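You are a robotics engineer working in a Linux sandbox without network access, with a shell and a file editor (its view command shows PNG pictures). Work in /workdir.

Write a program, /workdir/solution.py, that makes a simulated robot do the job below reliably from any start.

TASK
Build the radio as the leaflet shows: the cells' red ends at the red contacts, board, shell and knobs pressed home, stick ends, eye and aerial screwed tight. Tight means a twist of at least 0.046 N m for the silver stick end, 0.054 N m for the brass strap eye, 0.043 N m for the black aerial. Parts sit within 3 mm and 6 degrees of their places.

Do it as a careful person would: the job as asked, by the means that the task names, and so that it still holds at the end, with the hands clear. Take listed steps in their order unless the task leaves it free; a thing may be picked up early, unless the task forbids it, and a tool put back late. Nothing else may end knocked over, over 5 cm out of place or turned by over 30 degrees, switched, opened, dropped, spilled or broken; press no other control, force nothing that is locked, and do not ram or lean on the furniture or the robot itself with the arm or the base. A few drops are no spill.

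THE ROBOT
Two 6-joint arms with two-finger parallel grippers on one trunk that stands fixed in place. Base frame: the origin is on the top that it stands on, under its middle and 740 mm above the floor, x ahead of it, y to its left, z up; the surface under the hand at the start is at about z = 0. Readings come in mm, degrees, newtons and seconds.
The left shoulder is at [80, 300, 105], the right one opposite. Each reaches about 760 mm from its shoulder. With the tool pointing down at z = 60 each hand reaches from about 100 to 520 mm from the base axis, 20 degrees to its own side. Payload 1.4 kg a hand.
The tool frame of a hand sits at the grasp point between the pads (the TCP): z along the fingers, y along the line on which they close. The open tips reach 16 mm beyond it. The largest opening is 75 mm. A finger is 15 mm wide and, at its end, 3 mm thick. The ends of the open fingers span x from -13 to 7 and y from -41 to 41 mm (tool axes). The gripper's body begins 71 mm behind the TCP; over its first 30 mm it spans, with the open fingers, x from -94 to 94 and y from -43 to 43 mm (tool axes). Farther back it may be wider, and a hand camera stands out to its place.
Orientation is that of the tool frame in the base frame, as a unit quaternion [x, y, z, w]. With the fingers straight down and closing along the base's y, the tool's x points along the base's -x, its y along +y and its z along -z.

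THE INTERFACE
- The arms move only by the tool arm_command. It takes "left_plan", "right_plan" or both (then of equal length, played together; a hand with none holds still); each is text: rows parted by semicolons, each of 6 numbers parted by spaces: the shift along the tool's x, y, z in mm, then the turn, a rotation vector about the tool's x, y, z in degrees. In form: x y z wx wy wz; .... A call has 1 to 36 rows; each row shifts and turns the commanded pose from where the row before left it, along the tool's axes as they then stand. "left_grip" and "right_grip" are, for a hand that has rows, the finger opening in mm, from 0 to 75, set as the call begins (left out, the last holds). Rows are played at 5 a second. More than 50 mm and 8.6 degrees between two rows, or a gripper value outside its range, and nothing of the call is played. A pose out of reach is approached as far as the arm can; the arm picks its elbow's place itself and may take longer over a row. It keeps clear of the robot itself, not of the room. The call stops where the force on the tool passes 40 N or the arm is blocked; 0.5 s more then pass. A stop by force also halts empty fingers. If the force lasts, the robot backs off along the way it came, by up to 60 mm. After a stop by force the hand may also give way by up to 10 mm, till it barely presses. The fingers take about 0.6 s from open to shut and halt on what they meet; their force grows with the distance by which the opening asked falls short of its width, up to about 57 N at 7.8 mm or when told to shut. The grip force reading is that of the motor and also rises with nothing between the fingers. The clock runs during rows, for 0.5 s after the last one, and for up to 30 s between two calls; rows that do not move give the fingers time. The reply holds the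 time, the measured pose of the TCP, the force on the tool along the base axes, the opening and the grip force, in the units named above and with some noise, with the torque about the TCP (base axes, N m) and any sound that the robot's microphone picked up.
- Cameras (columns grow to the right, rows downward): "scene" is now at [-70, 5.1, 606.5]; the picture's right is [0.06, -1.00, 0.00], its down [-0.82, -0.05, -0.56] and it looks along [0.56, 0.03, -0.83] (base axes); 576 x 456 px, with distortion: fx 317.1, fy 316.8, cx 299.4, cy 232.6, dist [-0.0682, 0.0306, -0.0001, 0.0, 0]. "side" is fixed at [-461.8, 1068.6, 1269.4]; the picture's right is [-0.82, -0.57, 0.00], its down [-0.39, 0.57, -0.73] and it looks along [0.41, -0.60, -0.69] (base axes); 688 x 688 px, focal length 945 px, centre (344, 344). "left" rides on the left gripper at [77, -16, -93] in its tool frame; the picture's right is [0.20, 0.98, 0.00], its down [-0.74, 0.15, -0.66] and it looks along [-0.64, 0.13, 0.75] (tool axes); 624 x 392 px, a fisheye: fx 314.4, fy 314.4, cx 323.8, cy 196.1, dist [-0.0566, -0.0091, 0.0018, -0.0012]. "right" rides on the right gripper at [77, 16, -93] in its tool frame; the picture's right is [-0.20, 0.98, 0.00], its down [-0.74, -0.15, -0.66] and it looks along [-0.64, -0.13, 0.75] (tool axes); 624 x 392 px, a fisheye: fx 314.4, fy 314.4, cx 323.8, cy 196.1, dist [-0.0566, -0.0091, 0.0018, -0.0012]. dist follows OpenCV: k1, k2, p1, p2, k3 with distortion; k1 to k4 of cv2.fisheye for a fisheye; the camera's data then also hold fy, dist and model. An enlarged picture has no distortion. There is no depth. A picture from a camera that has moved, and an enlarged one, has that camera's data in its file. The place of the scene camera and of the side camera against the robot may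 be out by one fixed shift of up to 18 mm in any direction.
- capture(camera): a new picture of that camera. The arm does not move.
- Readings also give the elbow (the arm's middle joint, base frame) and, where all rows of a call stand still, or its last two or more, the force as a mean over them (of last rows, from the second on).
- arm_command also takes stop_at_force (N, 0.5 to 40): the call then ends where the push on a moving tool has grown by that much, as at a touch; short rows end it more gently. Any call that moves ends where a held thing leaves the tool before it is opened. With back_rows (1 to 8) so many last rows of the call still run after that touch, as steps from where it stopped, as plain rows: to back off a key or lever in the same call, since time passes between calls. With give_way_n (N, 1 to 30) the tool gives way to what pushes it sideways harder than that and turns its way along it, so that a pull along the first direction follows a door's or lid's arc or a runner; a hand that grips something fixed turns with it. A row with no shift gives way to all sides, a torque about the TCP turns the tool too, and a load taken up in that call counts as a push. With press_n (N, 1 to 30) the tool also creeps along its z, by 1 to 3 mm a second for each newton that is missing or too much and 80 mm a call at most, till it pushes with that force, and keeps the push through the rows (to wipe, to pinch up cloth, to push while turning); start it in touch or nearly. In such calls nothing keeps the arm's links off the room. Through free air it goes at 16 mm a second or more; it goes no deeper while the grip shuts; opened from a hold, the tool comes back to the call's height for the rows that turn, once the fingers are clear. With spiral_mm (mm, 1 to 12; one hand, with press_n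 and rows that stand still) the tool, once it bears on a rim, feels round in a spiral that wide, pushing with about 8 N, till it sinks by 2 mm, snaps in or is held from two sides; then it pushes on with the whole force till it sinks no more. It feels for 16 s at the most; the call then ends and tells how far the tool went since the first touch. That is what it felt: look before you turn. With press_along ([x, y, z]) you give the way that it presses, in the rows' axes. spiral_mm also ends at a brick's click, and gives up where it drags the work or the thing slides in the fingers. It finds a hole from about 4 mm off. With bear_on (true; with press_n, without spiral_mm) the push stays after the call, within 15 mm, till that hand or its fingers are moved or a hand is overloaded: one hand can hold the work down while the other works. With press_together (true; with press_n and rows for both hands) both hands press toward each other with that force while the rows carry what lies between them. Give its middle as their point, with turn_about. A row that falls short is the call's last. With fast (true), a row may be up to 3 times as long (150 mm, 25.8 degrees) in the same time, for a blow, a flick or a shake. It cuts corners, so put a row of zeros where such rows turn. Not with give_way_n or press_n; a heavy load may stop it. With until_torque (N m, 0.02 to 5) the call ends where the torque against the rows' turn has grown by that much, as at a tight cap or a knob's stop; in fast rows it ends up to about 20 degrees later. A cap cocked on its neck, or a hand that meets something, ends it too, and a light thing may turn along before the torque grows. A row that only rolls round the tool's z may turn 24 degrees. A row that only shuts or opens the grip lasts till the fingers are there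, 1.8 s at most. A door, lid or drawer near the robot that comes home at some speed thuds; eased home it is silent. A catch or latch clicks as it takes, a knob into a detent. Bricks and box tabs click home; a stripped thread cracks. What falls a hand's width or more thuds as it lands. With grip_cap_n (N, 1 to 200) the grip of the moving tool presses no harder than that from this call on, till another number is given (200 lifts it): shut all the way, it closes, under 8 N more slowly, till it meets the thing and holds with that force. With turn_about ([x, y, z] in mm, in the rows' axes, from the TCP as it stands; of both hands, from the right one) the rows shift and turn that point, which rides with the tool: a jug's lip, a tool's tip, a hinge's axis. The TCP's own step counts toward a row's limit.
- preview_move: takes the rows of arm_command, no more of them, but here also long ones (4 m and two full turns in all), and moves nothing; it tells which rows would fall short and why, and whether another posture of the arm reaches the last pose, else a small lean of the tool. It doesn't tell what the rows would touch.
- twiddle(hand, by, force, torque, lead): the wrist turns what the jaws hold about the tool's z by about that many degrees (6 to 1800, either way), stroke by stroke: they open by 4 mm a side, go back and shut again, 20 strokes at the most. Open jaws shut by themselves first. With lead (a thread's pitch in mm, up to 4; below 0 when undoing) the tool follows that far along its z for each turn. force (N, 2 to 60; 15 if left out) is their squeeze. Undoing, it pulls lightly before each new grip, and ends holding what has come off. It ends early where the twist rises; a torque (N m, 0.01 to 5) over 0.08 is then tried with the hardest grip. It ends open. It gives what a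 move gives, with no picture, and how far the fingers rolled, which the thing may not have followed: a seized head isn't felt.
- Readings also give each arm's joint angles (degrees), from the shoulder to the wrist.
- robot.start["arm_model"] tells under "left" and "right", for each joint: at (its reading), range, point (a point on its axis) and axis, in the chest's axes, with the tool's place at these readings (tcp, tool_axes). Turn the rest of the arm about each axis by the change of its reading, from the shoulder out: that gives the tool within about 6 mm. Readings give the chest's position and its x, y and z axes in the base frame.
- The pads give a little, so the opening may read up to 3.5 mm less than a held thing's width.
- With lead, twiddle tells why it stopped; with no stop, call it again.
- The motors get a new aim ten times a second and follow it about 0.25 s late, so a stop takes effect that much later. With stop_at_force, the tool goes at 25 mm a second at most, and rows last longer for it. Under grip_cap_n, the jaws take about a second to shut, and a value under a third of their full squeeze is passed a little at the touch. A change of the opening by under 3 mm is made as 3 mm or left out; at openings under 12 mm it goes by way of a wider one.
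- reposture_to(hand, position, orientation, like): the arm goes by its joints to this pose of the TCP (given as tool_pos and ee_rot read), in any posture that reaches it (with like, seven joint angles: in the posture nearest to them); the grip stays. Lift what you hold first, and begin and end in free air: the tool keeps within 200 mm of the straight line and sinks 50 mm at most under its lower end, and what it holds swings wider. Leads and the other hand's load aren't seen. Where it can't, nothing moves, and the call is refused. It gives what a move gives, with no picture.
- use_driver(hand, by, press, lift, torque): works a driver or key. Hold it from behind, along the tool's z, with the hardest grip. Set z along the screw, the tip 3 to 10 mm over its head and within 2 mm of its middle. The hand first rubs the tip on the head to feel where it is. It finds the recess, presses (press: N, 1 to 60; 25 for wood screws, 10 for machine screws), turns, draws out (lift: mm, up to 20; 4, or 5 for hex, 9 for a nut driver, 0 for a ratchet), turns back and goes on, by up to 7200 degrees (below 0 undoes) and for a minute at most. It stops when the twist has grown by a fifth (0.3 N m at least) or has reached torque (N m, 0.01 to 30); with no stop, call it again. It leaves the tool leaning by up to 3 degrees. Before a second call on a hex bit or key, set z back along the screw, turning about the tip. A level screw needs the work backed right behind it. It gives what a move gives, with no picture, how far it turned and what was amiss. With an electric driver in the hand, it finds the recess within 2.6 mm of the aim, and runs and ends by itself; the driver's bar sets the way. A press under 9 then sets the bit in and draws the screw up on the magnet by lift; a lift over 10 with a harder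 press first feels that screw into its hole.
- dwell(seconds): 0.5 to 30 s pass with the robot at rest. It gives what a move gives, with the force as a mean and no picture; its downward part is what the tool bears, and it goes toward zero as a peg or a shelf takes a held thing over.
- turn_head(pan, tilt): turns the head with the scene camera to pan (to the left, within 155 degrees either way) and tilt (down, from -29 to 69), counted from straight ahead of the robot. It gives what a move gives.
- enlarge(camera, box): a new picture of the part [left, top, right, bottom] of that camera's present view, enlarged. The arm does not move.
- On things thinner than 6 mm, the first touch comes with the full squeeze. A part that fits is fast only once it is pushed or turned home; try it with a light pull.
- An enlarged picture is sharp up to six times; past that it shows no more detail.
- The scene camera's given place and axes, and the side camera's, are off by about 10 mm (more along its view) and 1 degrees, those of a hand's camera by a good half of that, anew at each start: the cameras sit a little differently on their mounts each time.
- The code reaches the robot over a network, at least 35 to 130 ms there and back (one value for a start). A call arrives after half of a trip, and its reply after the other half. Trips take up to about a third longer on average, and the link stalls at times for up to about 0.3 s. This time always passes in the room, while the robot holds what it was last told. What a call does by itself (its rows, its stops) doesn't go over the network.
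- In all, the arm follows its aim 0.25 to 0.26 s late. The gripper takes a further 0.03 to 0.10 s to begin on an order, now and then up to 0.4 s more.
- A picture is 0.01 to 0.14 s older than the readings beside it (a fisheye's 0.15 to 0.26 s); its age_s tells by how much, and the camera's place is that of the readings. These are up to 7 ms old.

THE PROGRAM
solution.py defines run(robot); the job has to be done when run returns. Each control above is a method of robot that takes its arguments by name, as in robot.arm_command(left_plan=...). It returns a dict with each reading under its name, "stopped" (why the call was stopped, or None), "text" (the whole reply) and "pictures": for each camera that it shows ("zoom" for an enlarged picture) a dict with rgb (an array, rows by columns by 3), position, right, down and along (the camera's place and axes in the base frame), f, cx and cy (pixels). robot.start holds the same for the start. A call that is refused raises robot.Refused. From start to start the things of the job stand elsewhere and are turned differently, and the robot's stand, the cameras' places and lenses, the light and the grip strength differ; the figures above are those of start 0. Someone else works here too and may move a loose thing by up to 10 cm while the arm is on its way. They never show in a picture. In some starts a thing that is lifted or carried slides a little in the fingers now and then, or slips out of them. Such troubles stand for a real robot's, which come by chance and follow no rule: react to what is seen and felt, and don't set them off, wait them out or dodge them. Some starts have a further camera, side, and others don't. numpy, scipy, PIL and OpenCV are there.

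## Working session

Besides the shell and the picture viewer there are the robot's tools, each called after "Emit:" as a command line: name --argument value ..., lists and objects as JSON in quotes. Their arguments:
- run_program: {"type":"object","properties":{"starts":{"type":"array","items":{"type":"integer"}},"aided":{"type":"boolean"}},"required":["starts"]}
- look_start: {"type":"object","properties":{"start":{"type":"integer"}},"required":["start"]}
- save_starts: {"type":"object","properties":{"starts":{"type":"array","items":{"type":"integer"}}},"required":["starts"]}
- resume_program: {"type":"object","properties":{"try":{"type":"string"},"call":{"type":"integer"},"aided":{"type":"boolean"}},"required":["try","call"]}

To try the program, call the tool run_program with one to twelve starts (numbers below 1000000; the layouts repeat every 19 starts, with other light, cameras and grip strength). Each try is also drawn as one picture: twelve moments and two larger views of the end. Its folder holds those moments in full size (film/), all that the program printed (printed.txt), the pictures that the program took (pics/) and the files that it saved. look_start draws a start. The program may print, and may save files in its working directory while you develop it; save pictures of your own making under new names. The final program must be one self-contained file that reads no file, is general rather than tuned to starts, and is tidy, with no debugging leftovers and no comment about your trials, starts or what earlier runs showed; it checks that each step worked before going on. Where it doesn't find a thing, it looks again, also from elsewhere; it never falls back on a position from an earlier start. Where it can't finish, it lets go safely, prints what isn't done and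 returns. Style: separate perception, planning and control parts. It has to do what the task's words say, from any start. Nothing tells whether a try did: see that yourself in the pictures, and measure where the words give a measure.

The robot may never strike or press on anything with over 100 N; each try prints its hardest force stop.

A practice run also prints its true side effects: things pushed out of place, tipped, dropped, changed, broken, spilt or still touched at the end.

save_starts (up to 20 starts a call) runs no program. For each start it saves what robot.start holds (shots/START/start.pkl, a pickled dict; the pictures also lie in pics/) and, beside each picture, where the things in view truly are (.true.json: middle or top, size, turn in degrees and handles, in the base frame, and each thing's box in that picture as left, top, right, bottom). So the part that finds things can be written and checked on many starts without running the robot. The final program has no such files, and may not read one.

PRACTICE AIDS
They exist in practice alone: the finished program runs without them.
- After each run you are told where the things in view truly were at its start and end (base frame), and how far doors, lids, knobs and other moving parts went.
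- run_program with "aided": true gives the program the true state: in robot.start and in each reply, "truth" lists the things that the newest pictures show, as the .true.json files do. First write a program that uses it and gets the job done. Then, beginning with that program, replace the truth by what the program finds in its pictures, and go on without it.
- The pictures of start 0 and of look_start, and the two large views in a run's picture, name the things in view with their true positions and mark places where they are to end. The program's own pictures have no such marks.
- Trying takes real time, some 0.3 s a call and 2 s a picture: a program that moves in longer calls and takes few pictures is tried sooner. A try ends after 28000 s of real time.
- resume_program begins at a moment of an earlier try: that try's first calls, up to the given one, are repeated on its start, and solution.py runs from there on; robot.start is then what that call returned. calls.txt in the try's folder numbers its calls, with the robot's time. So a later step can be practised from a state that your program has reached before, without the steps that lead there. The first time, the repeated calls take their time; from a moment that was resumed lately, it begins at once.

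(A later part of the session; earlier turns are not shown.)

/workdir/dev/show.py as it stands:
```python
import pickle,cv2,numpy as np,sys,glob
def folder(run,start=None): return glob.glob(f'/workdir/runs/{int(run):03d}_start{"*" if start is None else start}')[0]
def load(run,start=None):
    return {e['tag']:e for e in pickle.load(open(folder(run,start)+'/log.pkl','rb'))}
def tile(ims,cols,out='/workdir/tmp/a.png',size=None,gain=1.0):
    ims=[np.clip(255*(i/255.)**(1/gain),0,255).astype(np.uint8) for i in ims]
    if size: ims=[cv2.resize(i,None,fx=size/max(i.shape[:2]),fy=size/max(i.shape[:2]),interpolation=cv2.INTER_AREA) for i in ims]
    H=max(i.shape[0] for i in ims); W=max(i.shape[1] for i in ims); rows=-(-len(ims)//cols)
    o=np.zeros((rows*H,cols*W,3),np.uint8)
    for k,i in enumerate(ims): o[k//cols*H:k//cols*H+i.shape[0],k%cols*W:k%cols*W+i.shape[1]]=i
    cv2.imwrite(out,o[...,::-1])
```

Emit:
run_program --starts '[1012,1013,1014,1015,1016,1017,1018,1019,1020,1021,1022,1023]' --aided false

```text
start 1012: the program ran to its end; ended at 1736 s after 902 calls; force stops 0; side effects: none; picture: runs/037_start1012/film.png
truly, at the start (base frame, mm): yellow cell middle [160.0, -69.0, 17.0], turned 168.0 degrees; yellow cell middle [250.0, -60.0, 17.0], turned -90.0 degrees; black display middle [397.0, -189.0, 22.0], turned 94.0 degrees; purple radio module middle [305.0, -300.0, 30.0], turned 18.0 degrees; red gimbal middle [438.0, 116.0, 32.0], turned -29.0 degrees; orange switch middle [208.0, -316.0, 32.0], turned -3.0 degrees; blue gimbal middle [139.0, -232.0, 29.0], turned 141.0 degrees; orange switch middle [326.0, -149.0, 32.0], turned 54.0 degrees; green main board middle [260.0, -186.0, 15.0], turned 119.0 degrees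; white front shell middle [301.0, 451.0, 21.0], turned 29.0 degrees; silver stick end middle [343.0, -229.0, 14.0], turned 122.0 degrees; black knob middle [143.0, 235.0, 8.0], turned -88.0 degrees; silver stick end middle [375.0, -257.0, 14.0], turned -81.0 degrees; black knob middle [255.0, 225.0, 16.0], turned -90.0 degrees; brass strap eye middle [357.0, 273.0, 16.0], turned -127.0 degrees; black aerial middle [405.0, -60.0, 48.0], turned -90.0 degrees
truly, at the end (base frame, mm): yellow cell middle [206.0, 48.0, 22.0], turned -90.0 degrees; yellow cell middle [205.0, 132.0, 22.0], turned -90.0 degrees; black display middle [233.0, 91.0, 26.0], turned -90.0 degrees; purple radio module middle [321.0, 91.0, 34.0], turned 91.0 degrees; red gimbal middle [270.0, 145.0, 36.0], turned 91.0 degrees; orange switch middle [322.0, 18.0, 36.0], turned 90.0 degrees; blue gimbal middle [270.0, 37.0, 36.0], turned 1.0 degrees; orange switch middle [322.0, 164.0, 36.0], turned 90.0 degrees; green main board middle [280.0, 91.0, 24.0], turned -90.0 degrees; white front shell middle [266.0, 91.0, 33.0], turned -90.0 degrees; silver stick end middle [270.0, 37.0, 60.0], turned -100.0 degrees; black knob middle [321.0, 47.0, 54.0], turned 140.0 degrees; silver stick end middle [270.0, 145.0, 60.0], turned -71.0 degrees; black knob middle [321.0, 135.0, 54.0], turned 152.0 degrees; brass strap eye middle [255.0, 91.0, 58.0], turned 106.0 degrees; black aerial middle [321.0, 91.0, 87.0], turned -104.0 degrees
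The radio is built.

start 1013: the program ran to its end; ended at 1691 s after 915 calls; force stops 0; side effects: none; picture: runs/037_start1013/film.png
truly, at the start (base frame, mm): yellow cell middle [65.0, -14.0, 9.0], turned 99.0 degrees; yellow cell middle [250.0, -60.0, 17.0], turned -90.0 degrees; black display middle [392.0, -217.0, 22.0], turned 69.0 degrees; purple radio module middle [142.0, -108.0, 27.0], turned -11.0 degrees; red gimbal middle [425.0, 57.0, 32.0], turned -98.0 degrees; orange switch middle [216.0, -300.0, 32.0], turned 176.0 degrees; blue gimbal middle [410.0, -306.0, 32.0], turned -19.0 degrees; orange switch middle [349.0, -292.0, 32.0], turned -159.0 degrees; green main board middle [224.0, -143.0, 15.0], turned -48.0 degrees; white front shell middle [264.0, 350.0, 21.0], turned 87.0 degrees; silver stick end middle [319.0, -205.0, 14.0], turned 85.0 degrees; black knob middle [137.0, 256.0, 8.0], turned -94.0 degrees; silver stick end middle [297.0, -261.0, 14.0], turned 130.0 degrees; black knob middle [196.0, 227.0, 16.0], turned 130.0 degrees; brass strap eye middle [310.0, 225.0, 21.0], turned -90.0 degrees; black aerial middle [405.0, -60.0, 48.0], turned -90.0 degrees
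truly, at the end (base frame, mm): yellow cell middle [206.0, 49.0, 22.0], turned -90.0 degrees; yellow cell middle [205.0, 133.0, 22.0], turned -90.0 degrees; black display middle [233.0, 91.0, 26.0], turned -90.0 degrees; purple radio module middle [321.0, 91.0, 34.0], turned -89.0 degrees; red gimbal middle [270.0, 145.0, 36.0], turned -179.0 degrees; orange switch middle [322.0, 17.0, 36.0], turned 90.0 degrees; blue gimbal middle [270.0, 37.0, 36.0], turned 91.0 degrees; orange switch middle [321.0, 163.0, 36.0], turned -90.0 degrees; green main board middle [280.0, 91.0, 24.0], turned -91.0 degrees; white front shell middle [266.0, 91.0, 33.0], turned -90.0 degrees; silver stick end middle [270.0, 37.0, 60.0], turned -6.0 degrees; black knob middle [321.0, 47.0, 54.0], turned 138.0 degrees; silver stick end middle [270.0, 145.0, 60.0], turned 115.0 degrees; black knob middle [321.0, 135.0, 54.0], turned 23.0 degrees; brass strap eye middle [255.0, 91.0, 58.0], turned -131.0 degrees; black aerial middle [321.0, 91.0, 87.0], turned 33.0 degrees
The radio is built.

start 1014: the program ran to its end; ended at 2073 s after 1123 calls; force stops 0; side effects: none; picture: runs/037_start1014/film.png
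truly, at the start (base frame, mm): yellow cell middle [250.0, -110.0, 17.0], turned -90.0 degrees; yellow cell middle [270.0, -96.0, 17.0], turned 89.0 degrees; black display middle [466.0, -349.0, 22.0], turned 158.0 degrees; purple radio module middle [483.0, -184.0, 30.0], turned 179.0 degrees; red gimbal middle [442.0, 88.0, 32.0], turned -50.0 degrees; orange switch middle [237.0, -357.0, 32.0], turned -180.0 degrees; blue gimbal middle [418.0, -234.0, 32.0], turned -134.0 degrees; orange switch middle [173.0, -273.0, 8.0], turned 159.0 degrees; green main board middle [288.0, -204.0, 15.0], turned -173.0 degrees; white front shell middle [268.0, 391.0, 21.0], turned 54.0 degrees; silver stick end middle [409.0, -298.0, 14.0], turned 179.0 degrees; black knob middle [196.0, 171.0, 8.0], turned -31.0 degrees; silver stick end middle [335.0, -363.0, 14.0], turned -103.0 degrees; black knob middle [284.0, 175.0, 16.0], turned 135.0 degrees; brass strap eye middle [330.0, 152.0, 16.0], turned -2.0 degrees; black aerial middle [455.0, -110.0, 48.0], turned -90.0 degrees
truly, at the end (base frame, mm): yellow cell middle [256.0, 82.0, 22.0], turned -90.0 degrees; yellow cell middle [256.0, -2.0, 22.0], turned -90.0 degrees; black display middle [283.0, 41.0, 26.0], turned -90.0 degrees; purple radio module middle [371.0, 41.0, 34.0], turned -89.0 degrees; red gimbal middle [320.0, 95.0, 36.0], turned -89.0 degrees; orange switch middle [372.0, 114.0, 36.0], turned -90.0 degrees; blue gimbal middle [320.0, -13.0, 36.0], turned -89.0 degrees; orange switch middle [372.0, -32.0, 36.0], turned 92.0 degrees; green main board middle [330.0, 41.0, 24.0], turned -90.0 degrees; white front shell middle [316.0, 41.0, 33.0], turned -90.0 degrees; silver stick end middle [320.0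, 95.0, 60.0], turned -61.0 degrees; black knob middle [371.0, -3.0, 54.0], turned 179.0 degrees; silver stick end middle [320.0, -13.0, 60.0], turned -17.0 degrees; black knob middle [371.0, 85.0, 54.0], turned 16.0 degrees; brass strap eye middle [305.0, 41.0, 58.0], turned -26.0 degrees; black aerial middle [371.0, 41.0, 87.0], turned 72.0 degrees
The radio is built.

start 1015: the program ran to its end; ended at 1782 s after 977 calls; force stops 0; side effects: none; picture: runs/037_start1015/film.png
truly, at the start (base frame, mm): yellow cell middle [217.0, -20.0, 17.0], turned -110.0 degrees; yellow cell middle [300.0, -10.0, 17.0], turned -90.0 degrees; black display middle [458.0, -93.0, 22.0], turned -101.0 degrees; purple radio module middle [336.0, -276.0, 30.0], turned 179.0 degrees; red gimbal middle [504.0, 156.0, 32.0], turned 24.0 degrees; orange switch middle [469.0, -214.0, 32.0], turned -4.0 degrees; blue gimbal middle [250.0, -197.0, 32.0], turned 112.0 degrees; orange switch middle [212.0, -115.0, 32.0], turned -155.0 degrees; green main board middle [283.0, -99.0, 15.0], turned 50.0 degrees; white front shell middle [325.0, 504.0, 21.0], turned -76.0 degrees; silver stick end middle [381.0, -194.0, 14.0], turned 161.0 degrees; black knob middle [268.0, 328.0, 16.0], turned 162.0 degrees; silver stick end middle [388.0, -259.0, 14.0], turned -91.0 degrees; black knob middle [305.0, 275.0, 16.0], turned -90.0 degrees; brass strap eye middle [394.0, 303.0, 16.0], turned 115.0 degrees; black aerial middle [455.0, -10.0, 48.0], turned -90.0 degrees
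truly, at the end (base frame, mm): yellow cell middle [256.0, 183.0, 22.0], turned -90.0 degrees; yellow cell middle [255.0, 99.0, 22.0], turned -90.0 degrees; black display middle [283.0, 140.0, 26.0], turned -91.0 degrees; purple radio module middle [370.0, 140.0, 34.0], turned -89.0 degrees; red gimbal middle [320.0, 194.0, 36.0], turned 90.0 degrees; orange switch middle [371.0, 67.0, 36.0], turned 89.0 degrees; blue gimbal middle [319.0, 86.0, 36.0], turned -180.0 degrees; orange switch middle [372.0, 213.0, 36.0], turned -91.0 degrees; green main board middle [329.0, 140.0, 24.0], turned -90.0 degrees; white front shell middle [315.0, 140.0, 33.0], turned -91.0 degrees; silver stick end middle [319.0, 86.0, 60.0], turned 95.0 degrees; black knob middle [371.0, 184.0, 54.0], turned 102.0 degrees; silver stick end middle [320.0, 194.0, 60.0], turned 96.0 degrees; black knob middle [370.0, 96.0, 54.0], turned -90.0 degrees; brass strap eye middle [304.0, 140.0, 58.0], turned -12.0 degrees; black aerial middle [370.0, 140.0, 87.0], turned -90.0 degrees
The radio is built.

start 1016: the program ran to its end; ended at 1865 s after 974 calls; force stops 0; side effects: none; picture: runs/037_start1016/film.png
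truly, at the start (base frame, mm): yellow cell middle [250.0, 40.0, 17.0], turned -90.0 degrees; yellow cell middle [300.0, 40.0, 17.0], turned -90.0 degrees; black display middle [421.0, -41.0, 22.0], turned -71.0 degrees; purple radio module middle [267.0, -224.0, 30.0], turned -42.0 degrees; red gimbal middle [495.0, 146.0, 32.0], turned 14.0 degrees; orange switch middle [350.0, -196.0, 32.0], turned 77.0 degrees; blue gimbal middle [490.0, -100.0, 32.0], turned 50.0 degrees; orange switch middle [424.0, -121.0, 32.0], turned -17.0 degrees; green main board middle [310.0, -35.0, 15.0], turned 68.0 degrees; white front shell middle [310.0, 553.0, 21.0], turned 66.0 degrees; silver stick end middle [345.0, -134.0, 14.0], turned 144.0 degrees; black knob middle [233.0, 353.0, 16.0], turned 4.0 degrees; silver stick end middle [329.0, -245.0, 6.0], turned -91.0 degrees; black knob middle [305.0, 366.0, 16.0], turned 176.0 degrees; brass strap eye middle [355.0, 347.0, 16.0], turned 38.0 degrees; black aerial middle [455.0, 40.0, 48.0], turned -90.0 degrees
truly, at the end (base frame, mm): yellow cell middle [255.0, 234.0, 22.0], turned -90.0 degrees; yellow cell middle [254.0, 148.0, 22.0], turned -90.0 degrees; black display middle [283.0, 191.0, 26.0], turned -90.0 degrees; purple radio module middle [370.0, 191.0, 34.0], turned 91.0 degrees; red gimbal middle [320.0, 245.0, 36.0], turned 91.0 degrees; orange switch middle [371.0, 263.0, 36.0], turned -90.0 degrees; blue gimbal middle [319.0, 137.0, 36.0], turned -179.0 degrees; orange switch middle [371.0, 117.0, 36.0], turned 90.0 degrees; green main board middle [329.0, 191.0, 24.0], turned -90.0 degrees; white front shell middle [315.0, 191.0, 33.0], turned -90.0 degrees; silver stick end middle [320.0, 245.0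, 60.0], turned 149.0 degrees; black knob middle [370.0, 146.0, 54.0], turned 33.0 degrees; silver stick end middle [319.0, 137.0, 60.0], turned 8.0 degrees; black knob middle [370.0, 234.0, 54.0], turned 101.0 degrees; brass strap eye middle [304.0, 191.0, 58.0], turned 154.0 degrees; black aerial middle [370.0, 191.0, 87.0], turned 46.0 degrees
The radio is built.

start 1017: the program ran to its end; ended at 1637 s after 849 calls; force stops 0; side effects: none; picture: runs/037_start1017/film.png
truly, at the start (base frame, mm): yellow cell middle [203.0, -4.0, 17.0], turned 175.0 degrees; yellow cell middle [300.0, -10.0, 17.0], turned -90.0 degrees; black display middle [214.0, -81.0, 22.0], turned -61.0 degrees; purple radio module middle [244.0, -176.0, 30.0], turned 12.0 degrees; red gimbal middle [493.0, 146.0, 32.0], turned -17.0 degrees; orange switch middle [298.0, -156.0, 32.0], turned -58.0 degrees; blue gimbal middle [463.0, -90.0, 32.0], turned -127.0 degrees; orange switch middle [200.0, -304.0, 8.0], turned -160.0 degrees; green main board middle [316.0, -101.0, 15.0], turned 92.0 degrees; white front shell middle [365.0, 455.0, 21.0], turned 92.0 degrees; silver stick end middle [422.0, -194.0, 14.0], turned -153.0 degrees; black knob middle [260.0, 261.0, 16.0], turned 43.0 degrees; silver stick end middle [346.0, -247.0, 14.0], turned 147.0 degrees; black knob middle [305.0, 275.0, 16.0], turned -90.0 degrees; brass strap eye middle [406.0, 307.0, 16.0], turned -82.0 degrees; black aerial middle [455.0, -10.0, 48.0], turned -90.0 degrees
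truly, at the end (base frame, mm): yellow cell middle [254.0, 99.0, 22.0], turned -91.0 degrees; yellow cell middle [255.0, 182.0, 22.0], turned -91.0 degrees; black display middle [282.0, 140.0, 26.0], turned -91.0 degrees; purple radio module middle [370.0, 139.0, 34.0], turned 90.0 degrees; red gimbal middle [320.0, 194.0, 36.0], turned 0.0 degrees; orange switch middle [372.0, 212.0, 36.0], turned -91.0 degrees; blue gimbal middle [318.0, 86.0, 36.0], turned 0.0 degrees; orange switch middle [369.0, 66.0, 36.0], turned -91.0 degrees; green main board middle [329.0, 140.0, 24.0], turned -91.0 degrees; white front shell middle [315.0, 140.0, 33.0], turned -91.0 degrees; silver stick end middle [318.0, 86.0, 60.0], turned 165.0 degrees; black knob middle [369.0, 95.0, 54.0], turned 11.0 degrees; silver stick end middle [320.0, 194.0, 60.0], turned -32.0 degrees; black knob middle [371.0, 183.0, 54.0], turned 151.0 degrees; brass strap eye middle [304.0, 140.0, 58.0], turned 21.0 degrees; black aerial middle [370.0, 139.0, 87.0], turned -72.0 degrees
The radio is built.

start 1018: the program ran to its end; ended at 1805 s after 944 calls; force stops 0; side effects: none; picture: runs/037_start1018/film.png
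truly, at the start (base frame, mm): yellow cell middle [250.0, 40.0, 17.0], turned -90.0 degrees; yellow cell middle [300.0, 40.0, 17.0], turned -90.0 degrees; black display middle [245.0, -149.0, 22.0], turned 81.0 degrees; purple radio module middle [223.0, -229.0, 30.0], turned -5.0 degrees; red gimbal middle [454.0, 130.0, 32.0], turned -131.0 degrees; orange switch middle [430.0, -36.0, 32.0], turned 153.0 degrees; blue gimbal middle [359.0, -239.0, 30.0], turned -61.0 degrees; orange switch middle [469.0, -205.0, 32.0], turned 161.0 degrees; green main board middle [310.0, -60.0, 15.0], turned -90.0 degrees; white front shell middle [313.0, 511.0, 21.0], turned 88.0 degrees; silver stick end middle [430.0, -87.0, 14.0], turned 121.0 degrees; black knob middle [245.0, 333.0, 16.0], turned 127.0 degrees; silver stick end middle [414.0, -144.0, 14.0], turned -101.0 degrees; black knob middle [310.0, 345.0, 16.0], turned 51.0 degrees; brass strap eye middle [430.0, 286.0, 16.0], turned 163.0 degrees; black aerial middle [455.0, 40.0, 48.0], turned -90.0 degrees
truly, at the end (base frame, mm): yellow cell middle [256.0, 233.0, 22.0], turned -90.0 degrees; yellow cell middle [255.0, 148.0, 22.0], turned -90.0 degrees; black display middle [282.0, 191.0, 26.0], turned -90.0 degrees; purple radio module middle [371.0, 190.0, 34.0], turned 91.0 degrees; red gimbal middle [320.0, 244.0, 36.0], turned -179.0 degrees; orange switch middle [372.0, 263.0, 36.0], turned 90.0 degrees; blue gimbal middle [319.0, 136.0, 36.0], turned 91.0 degrees; orange switch middle [372.0, 117.0, 36.0], turned -90.0 degrees; green main board middle [330.0, 190.0, 24.0], turned -90.0 degrees; white front shell middle [316.0, 190.0, 33.0], turned -90.0 degrees; silver stick end middle [320.0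, 244.0, 60.0], turned -69.0 degrees; black knob middle [370.0, 146.0, 54.0], turned 172.0 degrees; silver stick end middle [319.0, 136.0, 60.0], turned -41.0 degrees; black knob middle [371.0, 234.0, 54.0], turned -25.0 degrees; brass strap eye middle [305.0, 190.0, 58.0], turned 0.0 degrees; black aerial middle [371.0, 190.0, 87.0], turned 49.0 degrees
The radio is built.

start 1019: the program ran to its end; ended at 1869 s after 1017 calls; force stops 0; side effects: none; picture: runs/037_start1019/film.png
truly, at the start (base frame, mm): yellow cell middle [200.0, -60.0, 17.0], turned -90.0 degrees; yellow cell middle [250.0, -60.0, 17.0], turned -90.0 degrees; black display middle [235.0, -325.0, 22.0], turned -64.0 degrees; purple radio module middle [156.0, -42.0, 30.0], turned -81.0 degrees; red gimbal middle [446.0, -19.0, 32.0], turned -179.0 degrees; orange switch middle [485.0, -149.0, 10.0], turned 109.0 degrees; blue gimbal middle [415.0, -289.0, 32.0], turned 111.0 degrees; orange switch middle [340.0, -170.0, 32.0], turned 65.0 degrees; green main board middle [260.0, -160.0, 15.0], turned -90.0 degrees; white front shell middle [267.0, 447.0, 21.0], turned -109.0 degrees; silver stick end middle [330.0, -220.0, 18.0], turned -90.0 degrees; black knob middle [132.0, 270.0, 8.0], turned -93.0 degrees; silver stick end middle [310.0, -265.0, 14.0], turned -22.0 degrees; black knob middle [229.0, 307.0, 16.0], turned -62.0 degrees; brass strap eye middle [298.0, 250.0, 16.0], turned -156.0 degrees; black aerial middle [405.0, -60.0, 48.0], turned -90.0 degrees
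truly, at the end (base frame, mm): yellow cell middle [205.0, 48.0, 22.0], turned -90.0 degrees; yellow cell middle [205.0, 132.0, 22.0], turned -90.0 degrees; black display middle [233.0, 90.0, 26.0], turned -90.0 degrees; purple radio module middle [320.0, 91.0, 34.0], turned -89.0 degrees; red gimbal middle [269.0, 145.0, 36.0], turned -89.0 degrees; orange switch middle [321.0, 18.0, 36.0], turned 90.0 degrees; blue gimbal middle [269.0, 37.0, 36.0], turned -179.0 degrees; orange switch middle [321.0, 164.0, 36.0], turned 90.0 degrees; green main board middle [279.0, 91.0, 24.0], turned -90.0 degrees; white front shell middle [265.0, 91.0, 33.0], turned -90.0 degrees; silver stick end middle [269.0, 145.0, 60.0], turned 15.0 degrees; black knob middle [320.0, 47.0, 54.0], turned -133.0 degrees; silver stick end middle [269.0, 37.0, 60.0], turned -30.0 degrees; black knob middle [320.0, 135.0, 54.0], turned -151.0 degrees; brass strap eye middle [254.0, 91.0, 58.0], turned -71.0 degrees; black aerial middle [320.0, 91.0, 87.0], turned -115.0 degrees
The radio is built.

start 1020: the program ran to its end; ended at 2293 s after 1285 calls; force stops 0; side effects: none; picture: runs/037_start1020/film.png
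truly, at the start (base frame, mm): yellow cell middle [206.0, -16.0, 17.0], turned 24.0 degrees; yellow cell middle [323.0, -87.0, 17.0], turned -170.0 degrees; black display middle [225.0, -115.0, 22.0], turned 172.0 degrees; purple radio module middle [215.0, -217.0, 30.0], turned 52.0 degrees; red gimbal middle [483.0, 160.0, 32.0], turned -161.0 degrees; orange switch middle [296.0, -276.0, 32.0], turned -104.0 degrees; blue gimbal middle [452.0, -193.0, 32.0], turned -36.0 degrees; orange switch middle [422.0, -327.0, 8.0], turned -104.0 degrees; green main board middle [283.0, -130.0, 15.0], turned -93.0 degrees; white front shell middle [314.0, 473.0, 21.0], turned 61.0 degrees; silver stick end middle [352.0, -169.0, 14.0], turned 147.0 degrees; black knob middle [244.0, 332.0, 16.0], turned -173.0 degrees; silver stick end middle [348.0, -254.0, 14.0], turned -126.0 degrees; black knob middle [305.0, 275.0, 16.0], turned -90.0 degrees; brass strap eye middle [362.0, 321.0, 16.0], turned 108.0 degrees; black aerial middle [455.0, -10.0, 48.0], turned -90.0 degrees
truly, at the end (base frame, mm): yellow cell middle [256.0, 183.0, 22.0], turned -90.0 degrees; yellow cell middle [256.0, 99.0, 22.0], turned -89.0 degrees; black display middle [283.0, 141.0, 26.0], turned -90.0 degrees; purple radio module middle [371.0, 141.0, 34.0], turned 91.0 degrees; red gimbal middle [320.0, 195.0, 36.0], turned -179.0 degrees; orange switch middle [372.0, 214.0, 36.0], turned 90.0 degrees; blue gimbal middle [320.0, 87.0, 36.0], turned 1.0 degrees; orange switch middle [372.0, 68.0, 36.0], turned -89.0 degrees; green main board middle [330.0, 141.0, 24.0], turned -90.0 degrees; white front shell middle [316.0, 141.0, 33.0], turned -90.0 degrees; silver stick end middle [320.0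, 195.0, 60.0], turned 116.0 degrees; black knob middle [371.0, 185.0, 54.0], turned 127.0 degrees; silver stick end middle [320.0, 87.0, 60.0], turned 157.0 degrees; black knob middle [371.0, 97.0, 54.0], turned -89.0 degrees; brass strap eye middle [305.0, 141.0, 58.0], turned -89.0 degrees; black aerial middle [371.0, 141.0, 87.0], turned -73.0 degrees
The radio is built.

start 1021: the program ran to its end; ended at 1893 s after 1001 calls; force stops 0; side effects: none; picture: runs/037_start1021/film.png
truly, at the start (base frame, mm): yellow cell middle [161.0, 16.0, 9.0], turned 38.0 degrees; yellow cell middle [300.0, -10.0, 17.0], turned -90.0 degrees; black display middle [238.0, -92.0, 22.0], turned 91.0 degrees; purple radio module middle [193.0, -209.0, 27.0], turned -122.0 degrees; red gimbal middle [435.0, 122.0, 32.0], turned 176.0 degrees; orange switch middle [550.0, -137.0, 8.0], turned 42.0 degrees; blue gimbal middle [324.0, -223.0, 32.0], turned 111.0 degrees; orange switch middle [227.0, -261.0, 32.0], turned -34.0 degrees; green main board middle [286.0, -125.0, 15.0], turned -64.0 degrees; white front shell middle [388.0, 415.0, 21.0], turned -34.0 degrees; silver stick end middle [415.0, -180.0, 14.0], turned -170.0 degrees; black knob middle [216.0, 299.0, 16.0], turned 155.0 degrees; silver stick end middle [440.0, -277.0, 14.0], turned -53.0 degrees; black knob middle [305.0, 275.0, 16.0], turned -90.0 degrees; brass strap eye middle [429.0, 225.0, 16.0], turned 167.0 degrees; black aerial middle [455.0, -10.0, 48.0], turned -90.0 degrees
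truly, at the end (base frame, mm): yellow cell middle [256.0, 99.0, 22.0], turned -90.0 degrees; yellow cell middle [256.0, 183.0, 22.0], turned -90.0 degrees; black display middle [283.0, 141.0, 26.0], turned -90.0 degrees; purple radio module middle [371.0, 141.0, 34.0], turned -89.0 degrees; red gimbal middle [320.0, 195.0, 36.0], turned -179.0 degrees; orange switch middle [372.0, 68.0, 36.0], turned 90.0 degrees; blue gimbal middle [320.0, 87.0, 36.0], turned -179.0 degrees; orange switch middle [372.0, 214.0, 36.0], turned -90.0 degrees; green main board middle [330.0, 141.0, 24.0], turned -90.0 degrees; white front shell middle [316.0, 141.0, 33.0], turned -90.0 degrees; silver stick end middle [320.0, 195.0, 60.0], turned -91.0 degrees; black knob middle [371.0, 185.0, 54.0], turned 65.0 degrees; silver stick end middle [320.0, 87.0, 60.0], turned 171.0 degrees; black knob middle [371.0, 97.0, 54.0], turned -90.0 degrees; brass strap eye middle [305.0, 141.0, 58.0], turned 19.0 degrees; black aerial middle [371.0, 141.0, 87.0], turned -71.0 degrees
The radio is built.

start 1022: the program ran to its end; ended at 2401 s after 1495 calls; force stops 0; side effects: none; picture: runs/037_start1022/film.png
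truly, at the start (base frame, mm): yellow cell middle [200.0, 40.0, 17.0], turned -90.0 degrees; yellow cell middle [250.0, 40.0, 17.0], turned -90.0 degrees; black display middle [336.0, -98.0, 22.0], turned 20.0 degrees; purple radio module middle [142.0, -217.0, 27.0], turned -51.0 degrees; red gimbal middle [413.0, 152.0, 32.0], turned -137.0 degrees; orange switch middle [319.0, -54.0, 32.0], turned -152.0 degrees; blue gimbal middle [444.0, -89.0, 32.0], turned 43.0 degrees; orange switch middle [164.0, 34.0, 32.0], turned 48.0 degrees; green main board middle [266.0, -41.0, 15.0], turned 69.0 degrees; white front shell middle [304.0, 541.0, 21.0], turned -72.0 degrees; silver stick end middle [383.0, -151.0, 14.0], turned -109.0 degrees; black knob middle [200.0, 325.0, 16.0], turned -90.0 degrees; silver stick end middle [290.0, -212.0, 14.0], turned 155.0 degrees; black knob middle [219.0, 361.0, 16.0], turned -171.0 degrees; brass strap eye middle [292.0, 373.0, 16.0], turned -59.0 degrees; black aerial middle [405.0, 40.0, 48.0], turned -90.0 degrees
truly, at the end (base frame, mm): yellow cell middle [206.0, 233.0, 22.0], turned -90.0 degrees; yellow cell middle [207.0, 148.0, 22.0], turned -90.0 degrees; black display middle [233.0, 191.0, 26.0], turned -90.0 degrees; purple radio module middle [321.0, 191.0, 34.0], turned -89.0 degrees; red gimbal middle [270.0, 245.0, 36.0], turned 1.0 degrees; orange switch middle [323.0, 118.0, 36.0], turned -90.0 degrees; blue gimbal middle [270.0, 137.0, 36.0], turned -89.0 degrees; orange switch middle [322.0, 263.0, 36.0], turned -90.0 degrees; green main board middle [280.0, 191.0, 24.0], turned -90.0 degrees; white front shell middle [266.0, 191.0, 33.0], turned -90.0 degrees; silver stick end middle [270.0,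 245.0, 60.0], turned -130.0 degrees; black knob middle [321.0, 147.0, 54.0], turned -90.0 degrees; silver stick end middle [270.0, 137.0, 60.0], turned -138.0 degrees; black knob middle [321.0, 235.0, 54.0], turned 68.0 degrees; brass strap eye middle [255.0, 191.0, 58.0], turned -156.0 degrees; black aerial middle [321.0, 191.0, 87.0], turned -117.0 degrees
The radio is built.

start 1023: the program ran to its end; ended at 1696 s after 955 calls; force stops 0; side effects: none; picture: runs/037_start1023/film.png
truly, at the start (base frame, mm): yellow cell middle [250.0, -10.0, 17.0], turned -90.0 degrees; yellow cell middle [300.0, -10.0, 17.0], turned -90.0 degrees; black display middle [208.0, -151.0, 22.0], turned 158.0 degrees; purple radio module middle [477.0, -128.0, 30.0], turned 133.0 degrees; red gimbal middle [504.0, 10.0, 32.0], turned 158.0 degrees; orange switch middle [260.0, -185.0, 32.0], turned -14.0 degrees; blue gimbal middle [246.0, -294.0, 29.0], turned 159.0 degrees; orange switch middle [419.0, -181.0, 32.0], turned 95.0 degrees; green main board middle [319.0, -92.0, 15.0], turned 99.0 degrees; white front shell middle [278.0, 473.0, 21.0], turned 9.0 degrees; silver stick end middle [364.0, -136.0, 14.0], turned -139.0 degrees; black knob middle [196.0, 242.0, 8.0], turned -50.0 degrees; silver stick end middle [351.0, -254.0, 14.0], turned -158.0 degrees; black knob middle [298.0, 313.0, 16.0], turned 82.0 degrees; brass strap eye middle [387.0, 289.0, 16.0], turned -118.0 degrees; black aerial middle [455.0, -10.0, 48.0], turned -90.0 degrees
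truly, at the end (base frame, mm): yellow cell middle [255.0, 182.0, 22.0], turned -90.0 degrees; yellow cell middle [255.0, 98.0, 22.0], turned -90.0 degrees; black display middle [282.0, 141.0, 26.0], turned -90.0 degrees; purple radio module middle [370.0, 141.0, 34.0], turned -89.0 degrees; red gimbal middle [319.0, 195.0, 36.0], turned -179.0 degrees; orange switch middle [371.0, 68.0, 36.0], turned 91.0 degrees; blue gimbal middle [319.0, 87.0, 36.0], turned 1.0 degrees; orange switch middle [371.0, 213.0, 36.0], turned -90.0 degrees; green main board middle [329.0, 141.0, 24.0], turned -90.0 degrees; white front shell middle [315.0, 141.0, 33.0], turned -89.0 degrees; silver stick end middle [319.0, 195.0, 60.0], turned -127.0 degrees; black knob middle [370.0, 97.0, 54.0], turned -3.0 degrees; silver stick end middle [319.0, 87.0, 60.0], turned -138.0 degrees; black knob middle [370.0, 185.0, 54.0], turned 7.0 degrees; brass strap eye middle [304.0, 141.0, 58.0], turned 106.0 degrees; black aerial middle [370.0, 141.0, 87.0], turned -43.0 degrees
The radio is built.
```

```bash
cd /workdir && ls runs/037_start1022 && head -5 runs/037_start1022/calls.txt | cut -c1-250 && grep -n "until_torque" runs/037_start1022/calls.txt | tail -5 | cut -c1-400; cat runs/037_start1022/printed.txt | head; cat dev/pk.py | head -30
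```

```text
calls.txt
film
film.png
pics
printed.txt
solution.py
1 5.4 s arm_command
2 10.8 s arm_command
3 10.9 s enlarge
4 14.4 s enlarge
5 14.9 s enlarge
The radio is built.
"""pk.py RUN cols size from to [step]: contact sheet of a try's own pictures (index in sorted order; negative = from the end)."""
import sys,glob,cv2,json,numpy as np
sys.path.insert(0,'/workdir/dev')
from show import tile
run=sys.argv[1]; cols=int(sys.argv[2]); size=int(sys.argv[3])
fs=sorted(glob.glob(f'/workdir/runs/{run}/pics/*_zoom.png'),key=lambda f:int(f.split('/')[-1].split('_')[0]))
calls=[l.split() for l in open(f'/workdir/runs/{run}/calls.txt') if 'enlarge' in l]
print(len(fs),len(calls))
lo,hi=int(sys.argv[4]),int(sys.argv[5]); step=int(sys.argv[6]) if len(sys.argv)>6 else 1
ims=[]
for f,c in list(zip(fs,calls)):
    if lo<=int(c[0])<=hi:
        im=cv2.imread(f)[...,::-1].copy(); j=json.load(open(f[:-3]+'json'))
        cv2.putText(im,f'{c[0]} {float(c[1]):.0f}s',(5,40),0,1.3,(255,255,0),3)
        ims.append(im)
tile(ims[::step],cols,size=size)
```

View /workdir/runs/037_start1022/film.png

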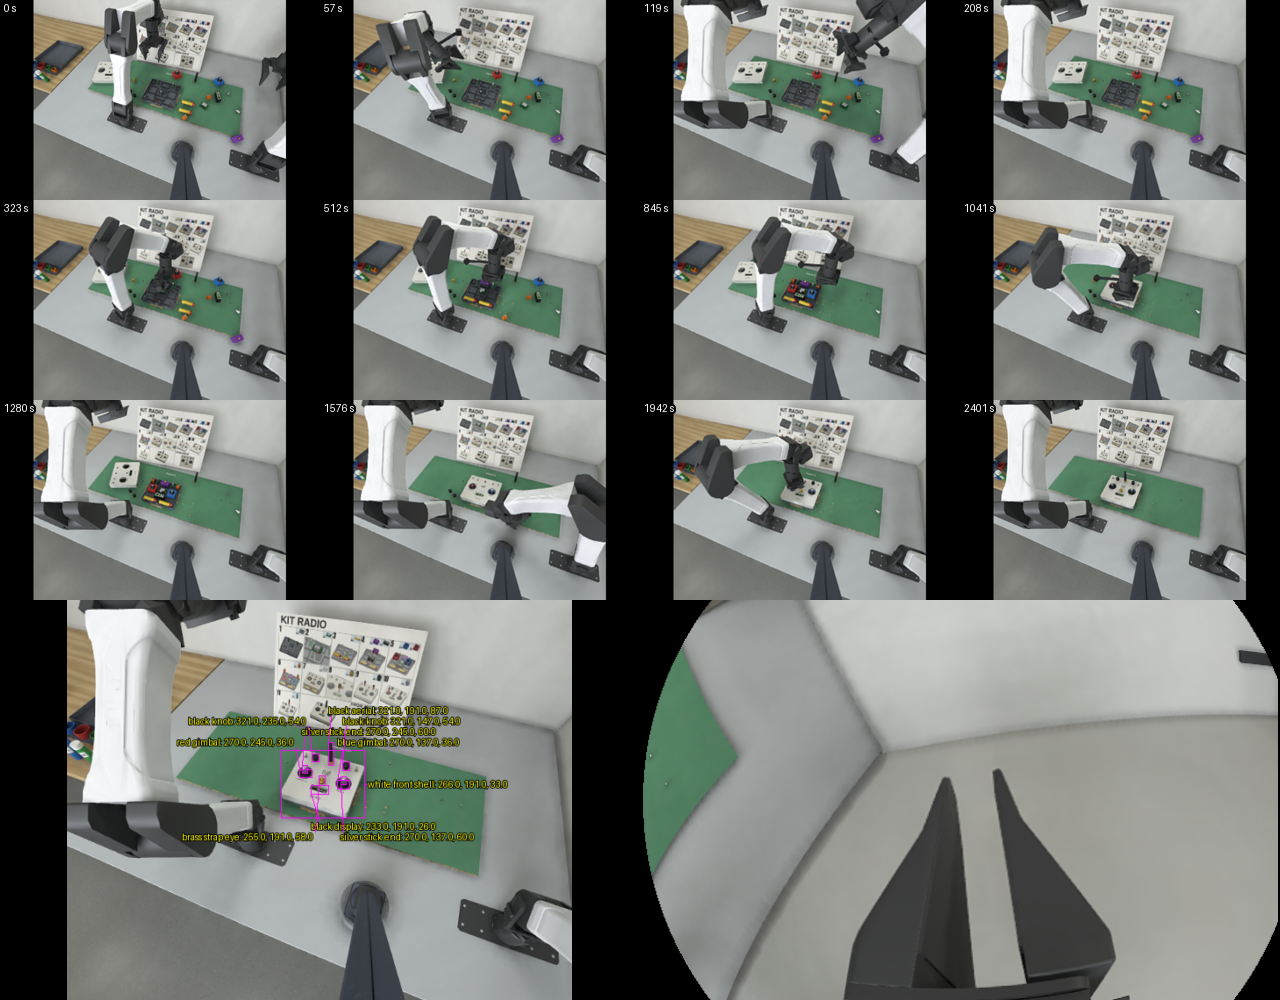

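```bash
cd /workdir && export PYTHONPATH=$PYTHONPATH:/workdir/dev && awk '$2>860 && $2<1520' runs/037_start1022/calls.txt | grep -c enlarge; awk '$2>860{print $1; exit}' runs/037_start1022/calls.txt; awk '$2>1520{print $1; exit}' runs/037_start1022/calls.txt; for s in $(seq 1012 1023); do echo $s $(grep -c enlarge runs/037_start$s/calls.txt) $(grep -c . runs/037_start$s/calls.txt) $(awk '{print $4}' runs/037_start$s/calls.txt | sort | uniq -c | tr '\n' ' '); done
```

```text
278
517
1110
1012 265 902 637 arm_command 265 enlarge
1013 288 915 627 arm_command 288 enlarge
1014 321 1123 802 arm_command 321 enlarge
1015 314 977 662 arm_command 1 dwell 314 enlarge
1016 289 974 685 arm_command 289 enlarge
1017 264 849 585 arm_command 264 enlarge
1018 299 944 644 arm_command 1 dwell 299 enlarge
1019 324 1017 693 arm_command 324 enlarge
1020 545 1285 735 arm_command 5 dwell 545 enlarge
1021 315 1001 686 arm_command 315 enlarge
1022 576 1495 917 arm_command 2 dwell 576 enlarge
1023 290 955 665 arm_command 290 enlarge
```

```bash
cd /workdir && export PYTHONPATH=$PYTHONPATH:/workdir/dev && python dev/pk.py 037_start1022 9 170 517 1110 5 && ls -la tmp/a.png
```

```text
576 576
-rw-r--r-- 1 agent agent 2067326 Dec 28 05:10 tmp/a.png
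```

View /workdir/tmp/a.png

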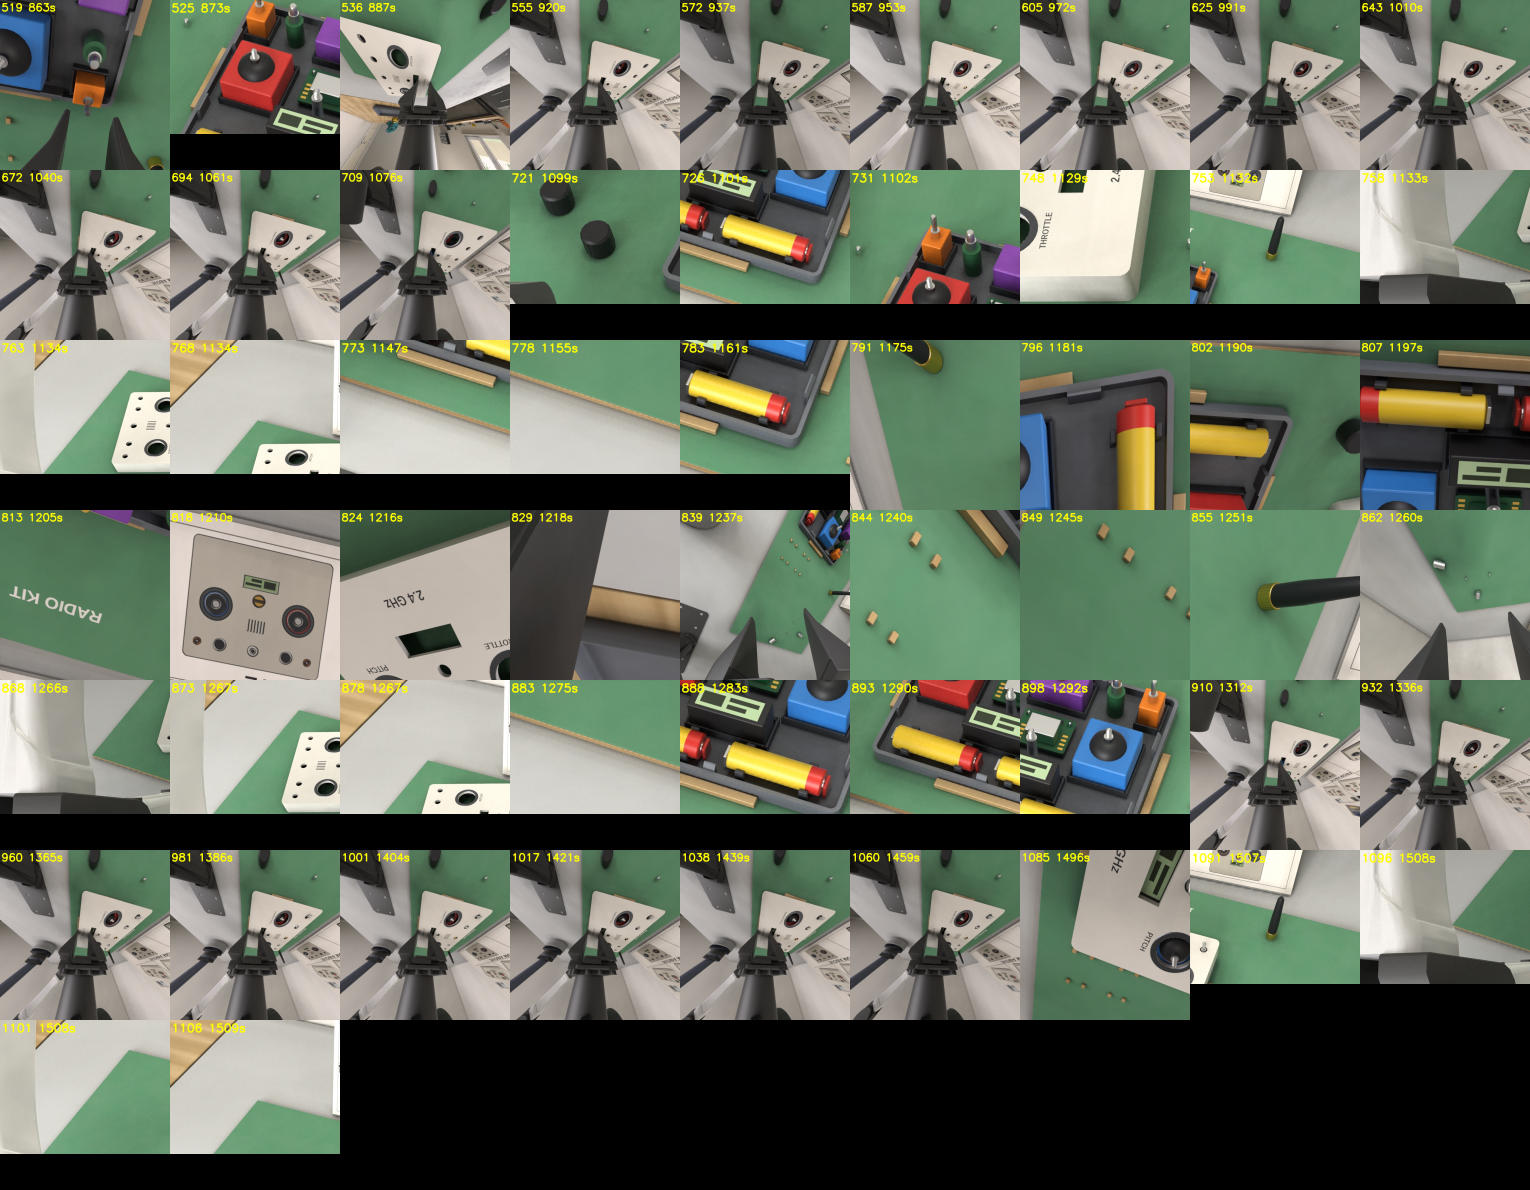

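```bash
cd /workdir && grep -n "dwell" solution.py | cut -c1-160; for s in 1015 1018 1020 1022; do echo $s; grep dwell runs/037_start$s/calls.txt | tr '\n' ';'; echo; done; python - <<'E'
import re
for s in range(1012,1024):
    L=[l.split() for l in open(f'/workdir/runs/037_start{s}/calls.txt')]
    # long bursts of enlarge = scene surveys
    out=[];n=0
    for l in L:
        if l[3]=='enlarge':
            if n==0: st=l
            n+=1
        else:
            if n>=12: out.append(f'{st[0]}@{float(st[1]):.0f}s x{n}')
            n=0
    print(s,out)
E
```

```text
2510:            self.rig.call('dwell', seconds=1)
1015
248 408.4 s dwell;
1018
250 444.2 s dwell;
1020
305 556.3 s dwell;523 909.6 s dwell;533 924.5 s dwell;613 1029.4 s dwell;954 1586.9 s dwell;
1022
787 1170.9 s dwell;1084 1496.0 s dwell;
1012 ['3@11s x19', '66@122s x35']
1013 ['3@11s x19', '67@125s x36', '385@630s x22']
1014 ['3@11s x19', '67@144s x34']
1015 ['3@11s x19', '67@135s x35', '252@419s x28']
1016 ['3@11s x19', '66@116s x34']
1017 ['3@11s x19', '68@136s x49']
1018 ['3@11s x19', '67@133s x64']
1019 ['3@11s x19', '68@133s x36', '357@561s x24', '445@705s x23']
1020 ['3@11s x19', '67@136s x69', '474@862s x47', '536@929s x14', '558@966s x37', '596@1012s x15', '627@1049s x14', '674@1147s x31', '957@1594s x19']
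1021 ['3@11s x19', '69@134s x71']
1022 ['3@11s x19', '66@128s x58', '179@360s x30', '718@1096s x15', '748@1129s x37', '839@1237s x14', '864@1266s x37', '1087@1505s x21']
1023 ['3@11s x19', '68@124s x34']
```

```bash
cd /workdir && cat src/o_job.py
```

```text
# ======================================================================
# The job
# ======================================================================

PATIENCE = 12  # so many setbacks are borne in one step


def open_steps(bench):
    """The (kind, seat) pairs that are not done yet, in the leaflet's order."""
    done = {(part.kind, part.seat) for part in bench.parts if part.fast} if bench else set()
    return [(kind, seat) for kind in LEAFLET_ORDER for seat in range(len(kind.seats)) if (kind, seat) not in done]


def get_ready(builder):
    for attempts_left in (2, 1, 0):
        try:
            builder.park_both()
            builder.find_bench()
            for arm in builder.rig.hands:
                builder.calibrate(arm)
            return builder.survey()
        except Exception:
            if not attempts_left:
                raise


def build_in(builder, kind, seat):
    """Brings a part to this seat, by way of the table where it has to be taken anew, or else makes it fast there."""
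    seated = [part for part in builder.bench.parts if part.seat is not None]
    for part in seated:
        if (part.kind, part.seat) == (kind, seat):
            return builder.finish(part)
    part = builder.choose(kind, seat)
    if kind is FRONT:
        for inner in seated:
            uncovered = kind.shape.distance((inverse(part.T) @ inner.T)[None, :3, 3])[0] > 60
            if inner.kind.fastening == 'set' and uncovered:
                builder.check(inner)
    for _ in range(6):
        leg = builder.line_up(part, seat)
        builder.take(part, leg)
        if leg.last:
            builder.insert(seat, leg.put)
            return builder.fasten(seat)
        builder.set_down(seat, leg.put)
    raise Setback(f'the {kind.name} does not come to lie so that it can be built in')


def build(builder):
    setbacks, troubled = collections.Counter(), False
    while steps := open_steps(builder.bench):
        try:
            if troubled:
                builder.recover(steps[0][1])
            troubled = False
            build_in(builder, *steps[0])
        except Exception:
            setbacks[steps[0]] += 1
            if setbacks[steps[0]] > PATIENCE:
                raise
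            troubled = True


def run(robot):
    builder = Builder(robot)
    try:
        get_ready(builder)
        build(builder)
    except Exception as trouble:
        print(f'Giving up: {trouble}.')
    for _ in range(3):
            builder.stand_clear()
    left = [kind.name for kind, _ in open_steps(builder.bench)]
    print(f'Not built in: {", ".join(left)}.' if left else 'The radio is built.')
```

```bash
cd /workdir && export PYTHONPATH=$PYTHONPATH:/workdir/dev && sed -n 2500,2514p solution.py && python dev/pk.py 037_start1020 10 150 270 990 6 && ls -la tmp/a.png
```

```text
    def look_at(self, hand, part, least=SEEN):
        """Measures how a part lies. Under the least score it looks again, and wider."""
        kind, centre, reach = part.kind, apply(part.T, part.kind.middle), 12
        picture = hand.picture(centre, kind.radius + reach + 8)
        hiders = self.bench.hiders(picture, centre, kind.radius, part)
        sighting = fit_resting(picture, kind, part.T, self.bench.ground(kind), hiders)
        if sighting.score < 0.65 or not part.sure:
            sighting.score += 0.04 * part.sure
            sighting = best_of([sighting, self.bench.sight(picture, part, centre, reach)])
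        if sighting.score < least:
            self.rig.call('dwell', seconds=1)
            sighting = self.bench.sight(hand.picture(centre, kind.radius + 45), part, centre, 35)
            if sighting.score < max(FOUND, least) or not self.bench.has_room(kind, sighting.T, part):
                self.bench.miss(part)
                raise Setback(f'the {kind.name} is not where it was')
545 545
-rw-r--r-- 1 agent agent 1652327 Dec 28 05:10 tmp/a.png
```

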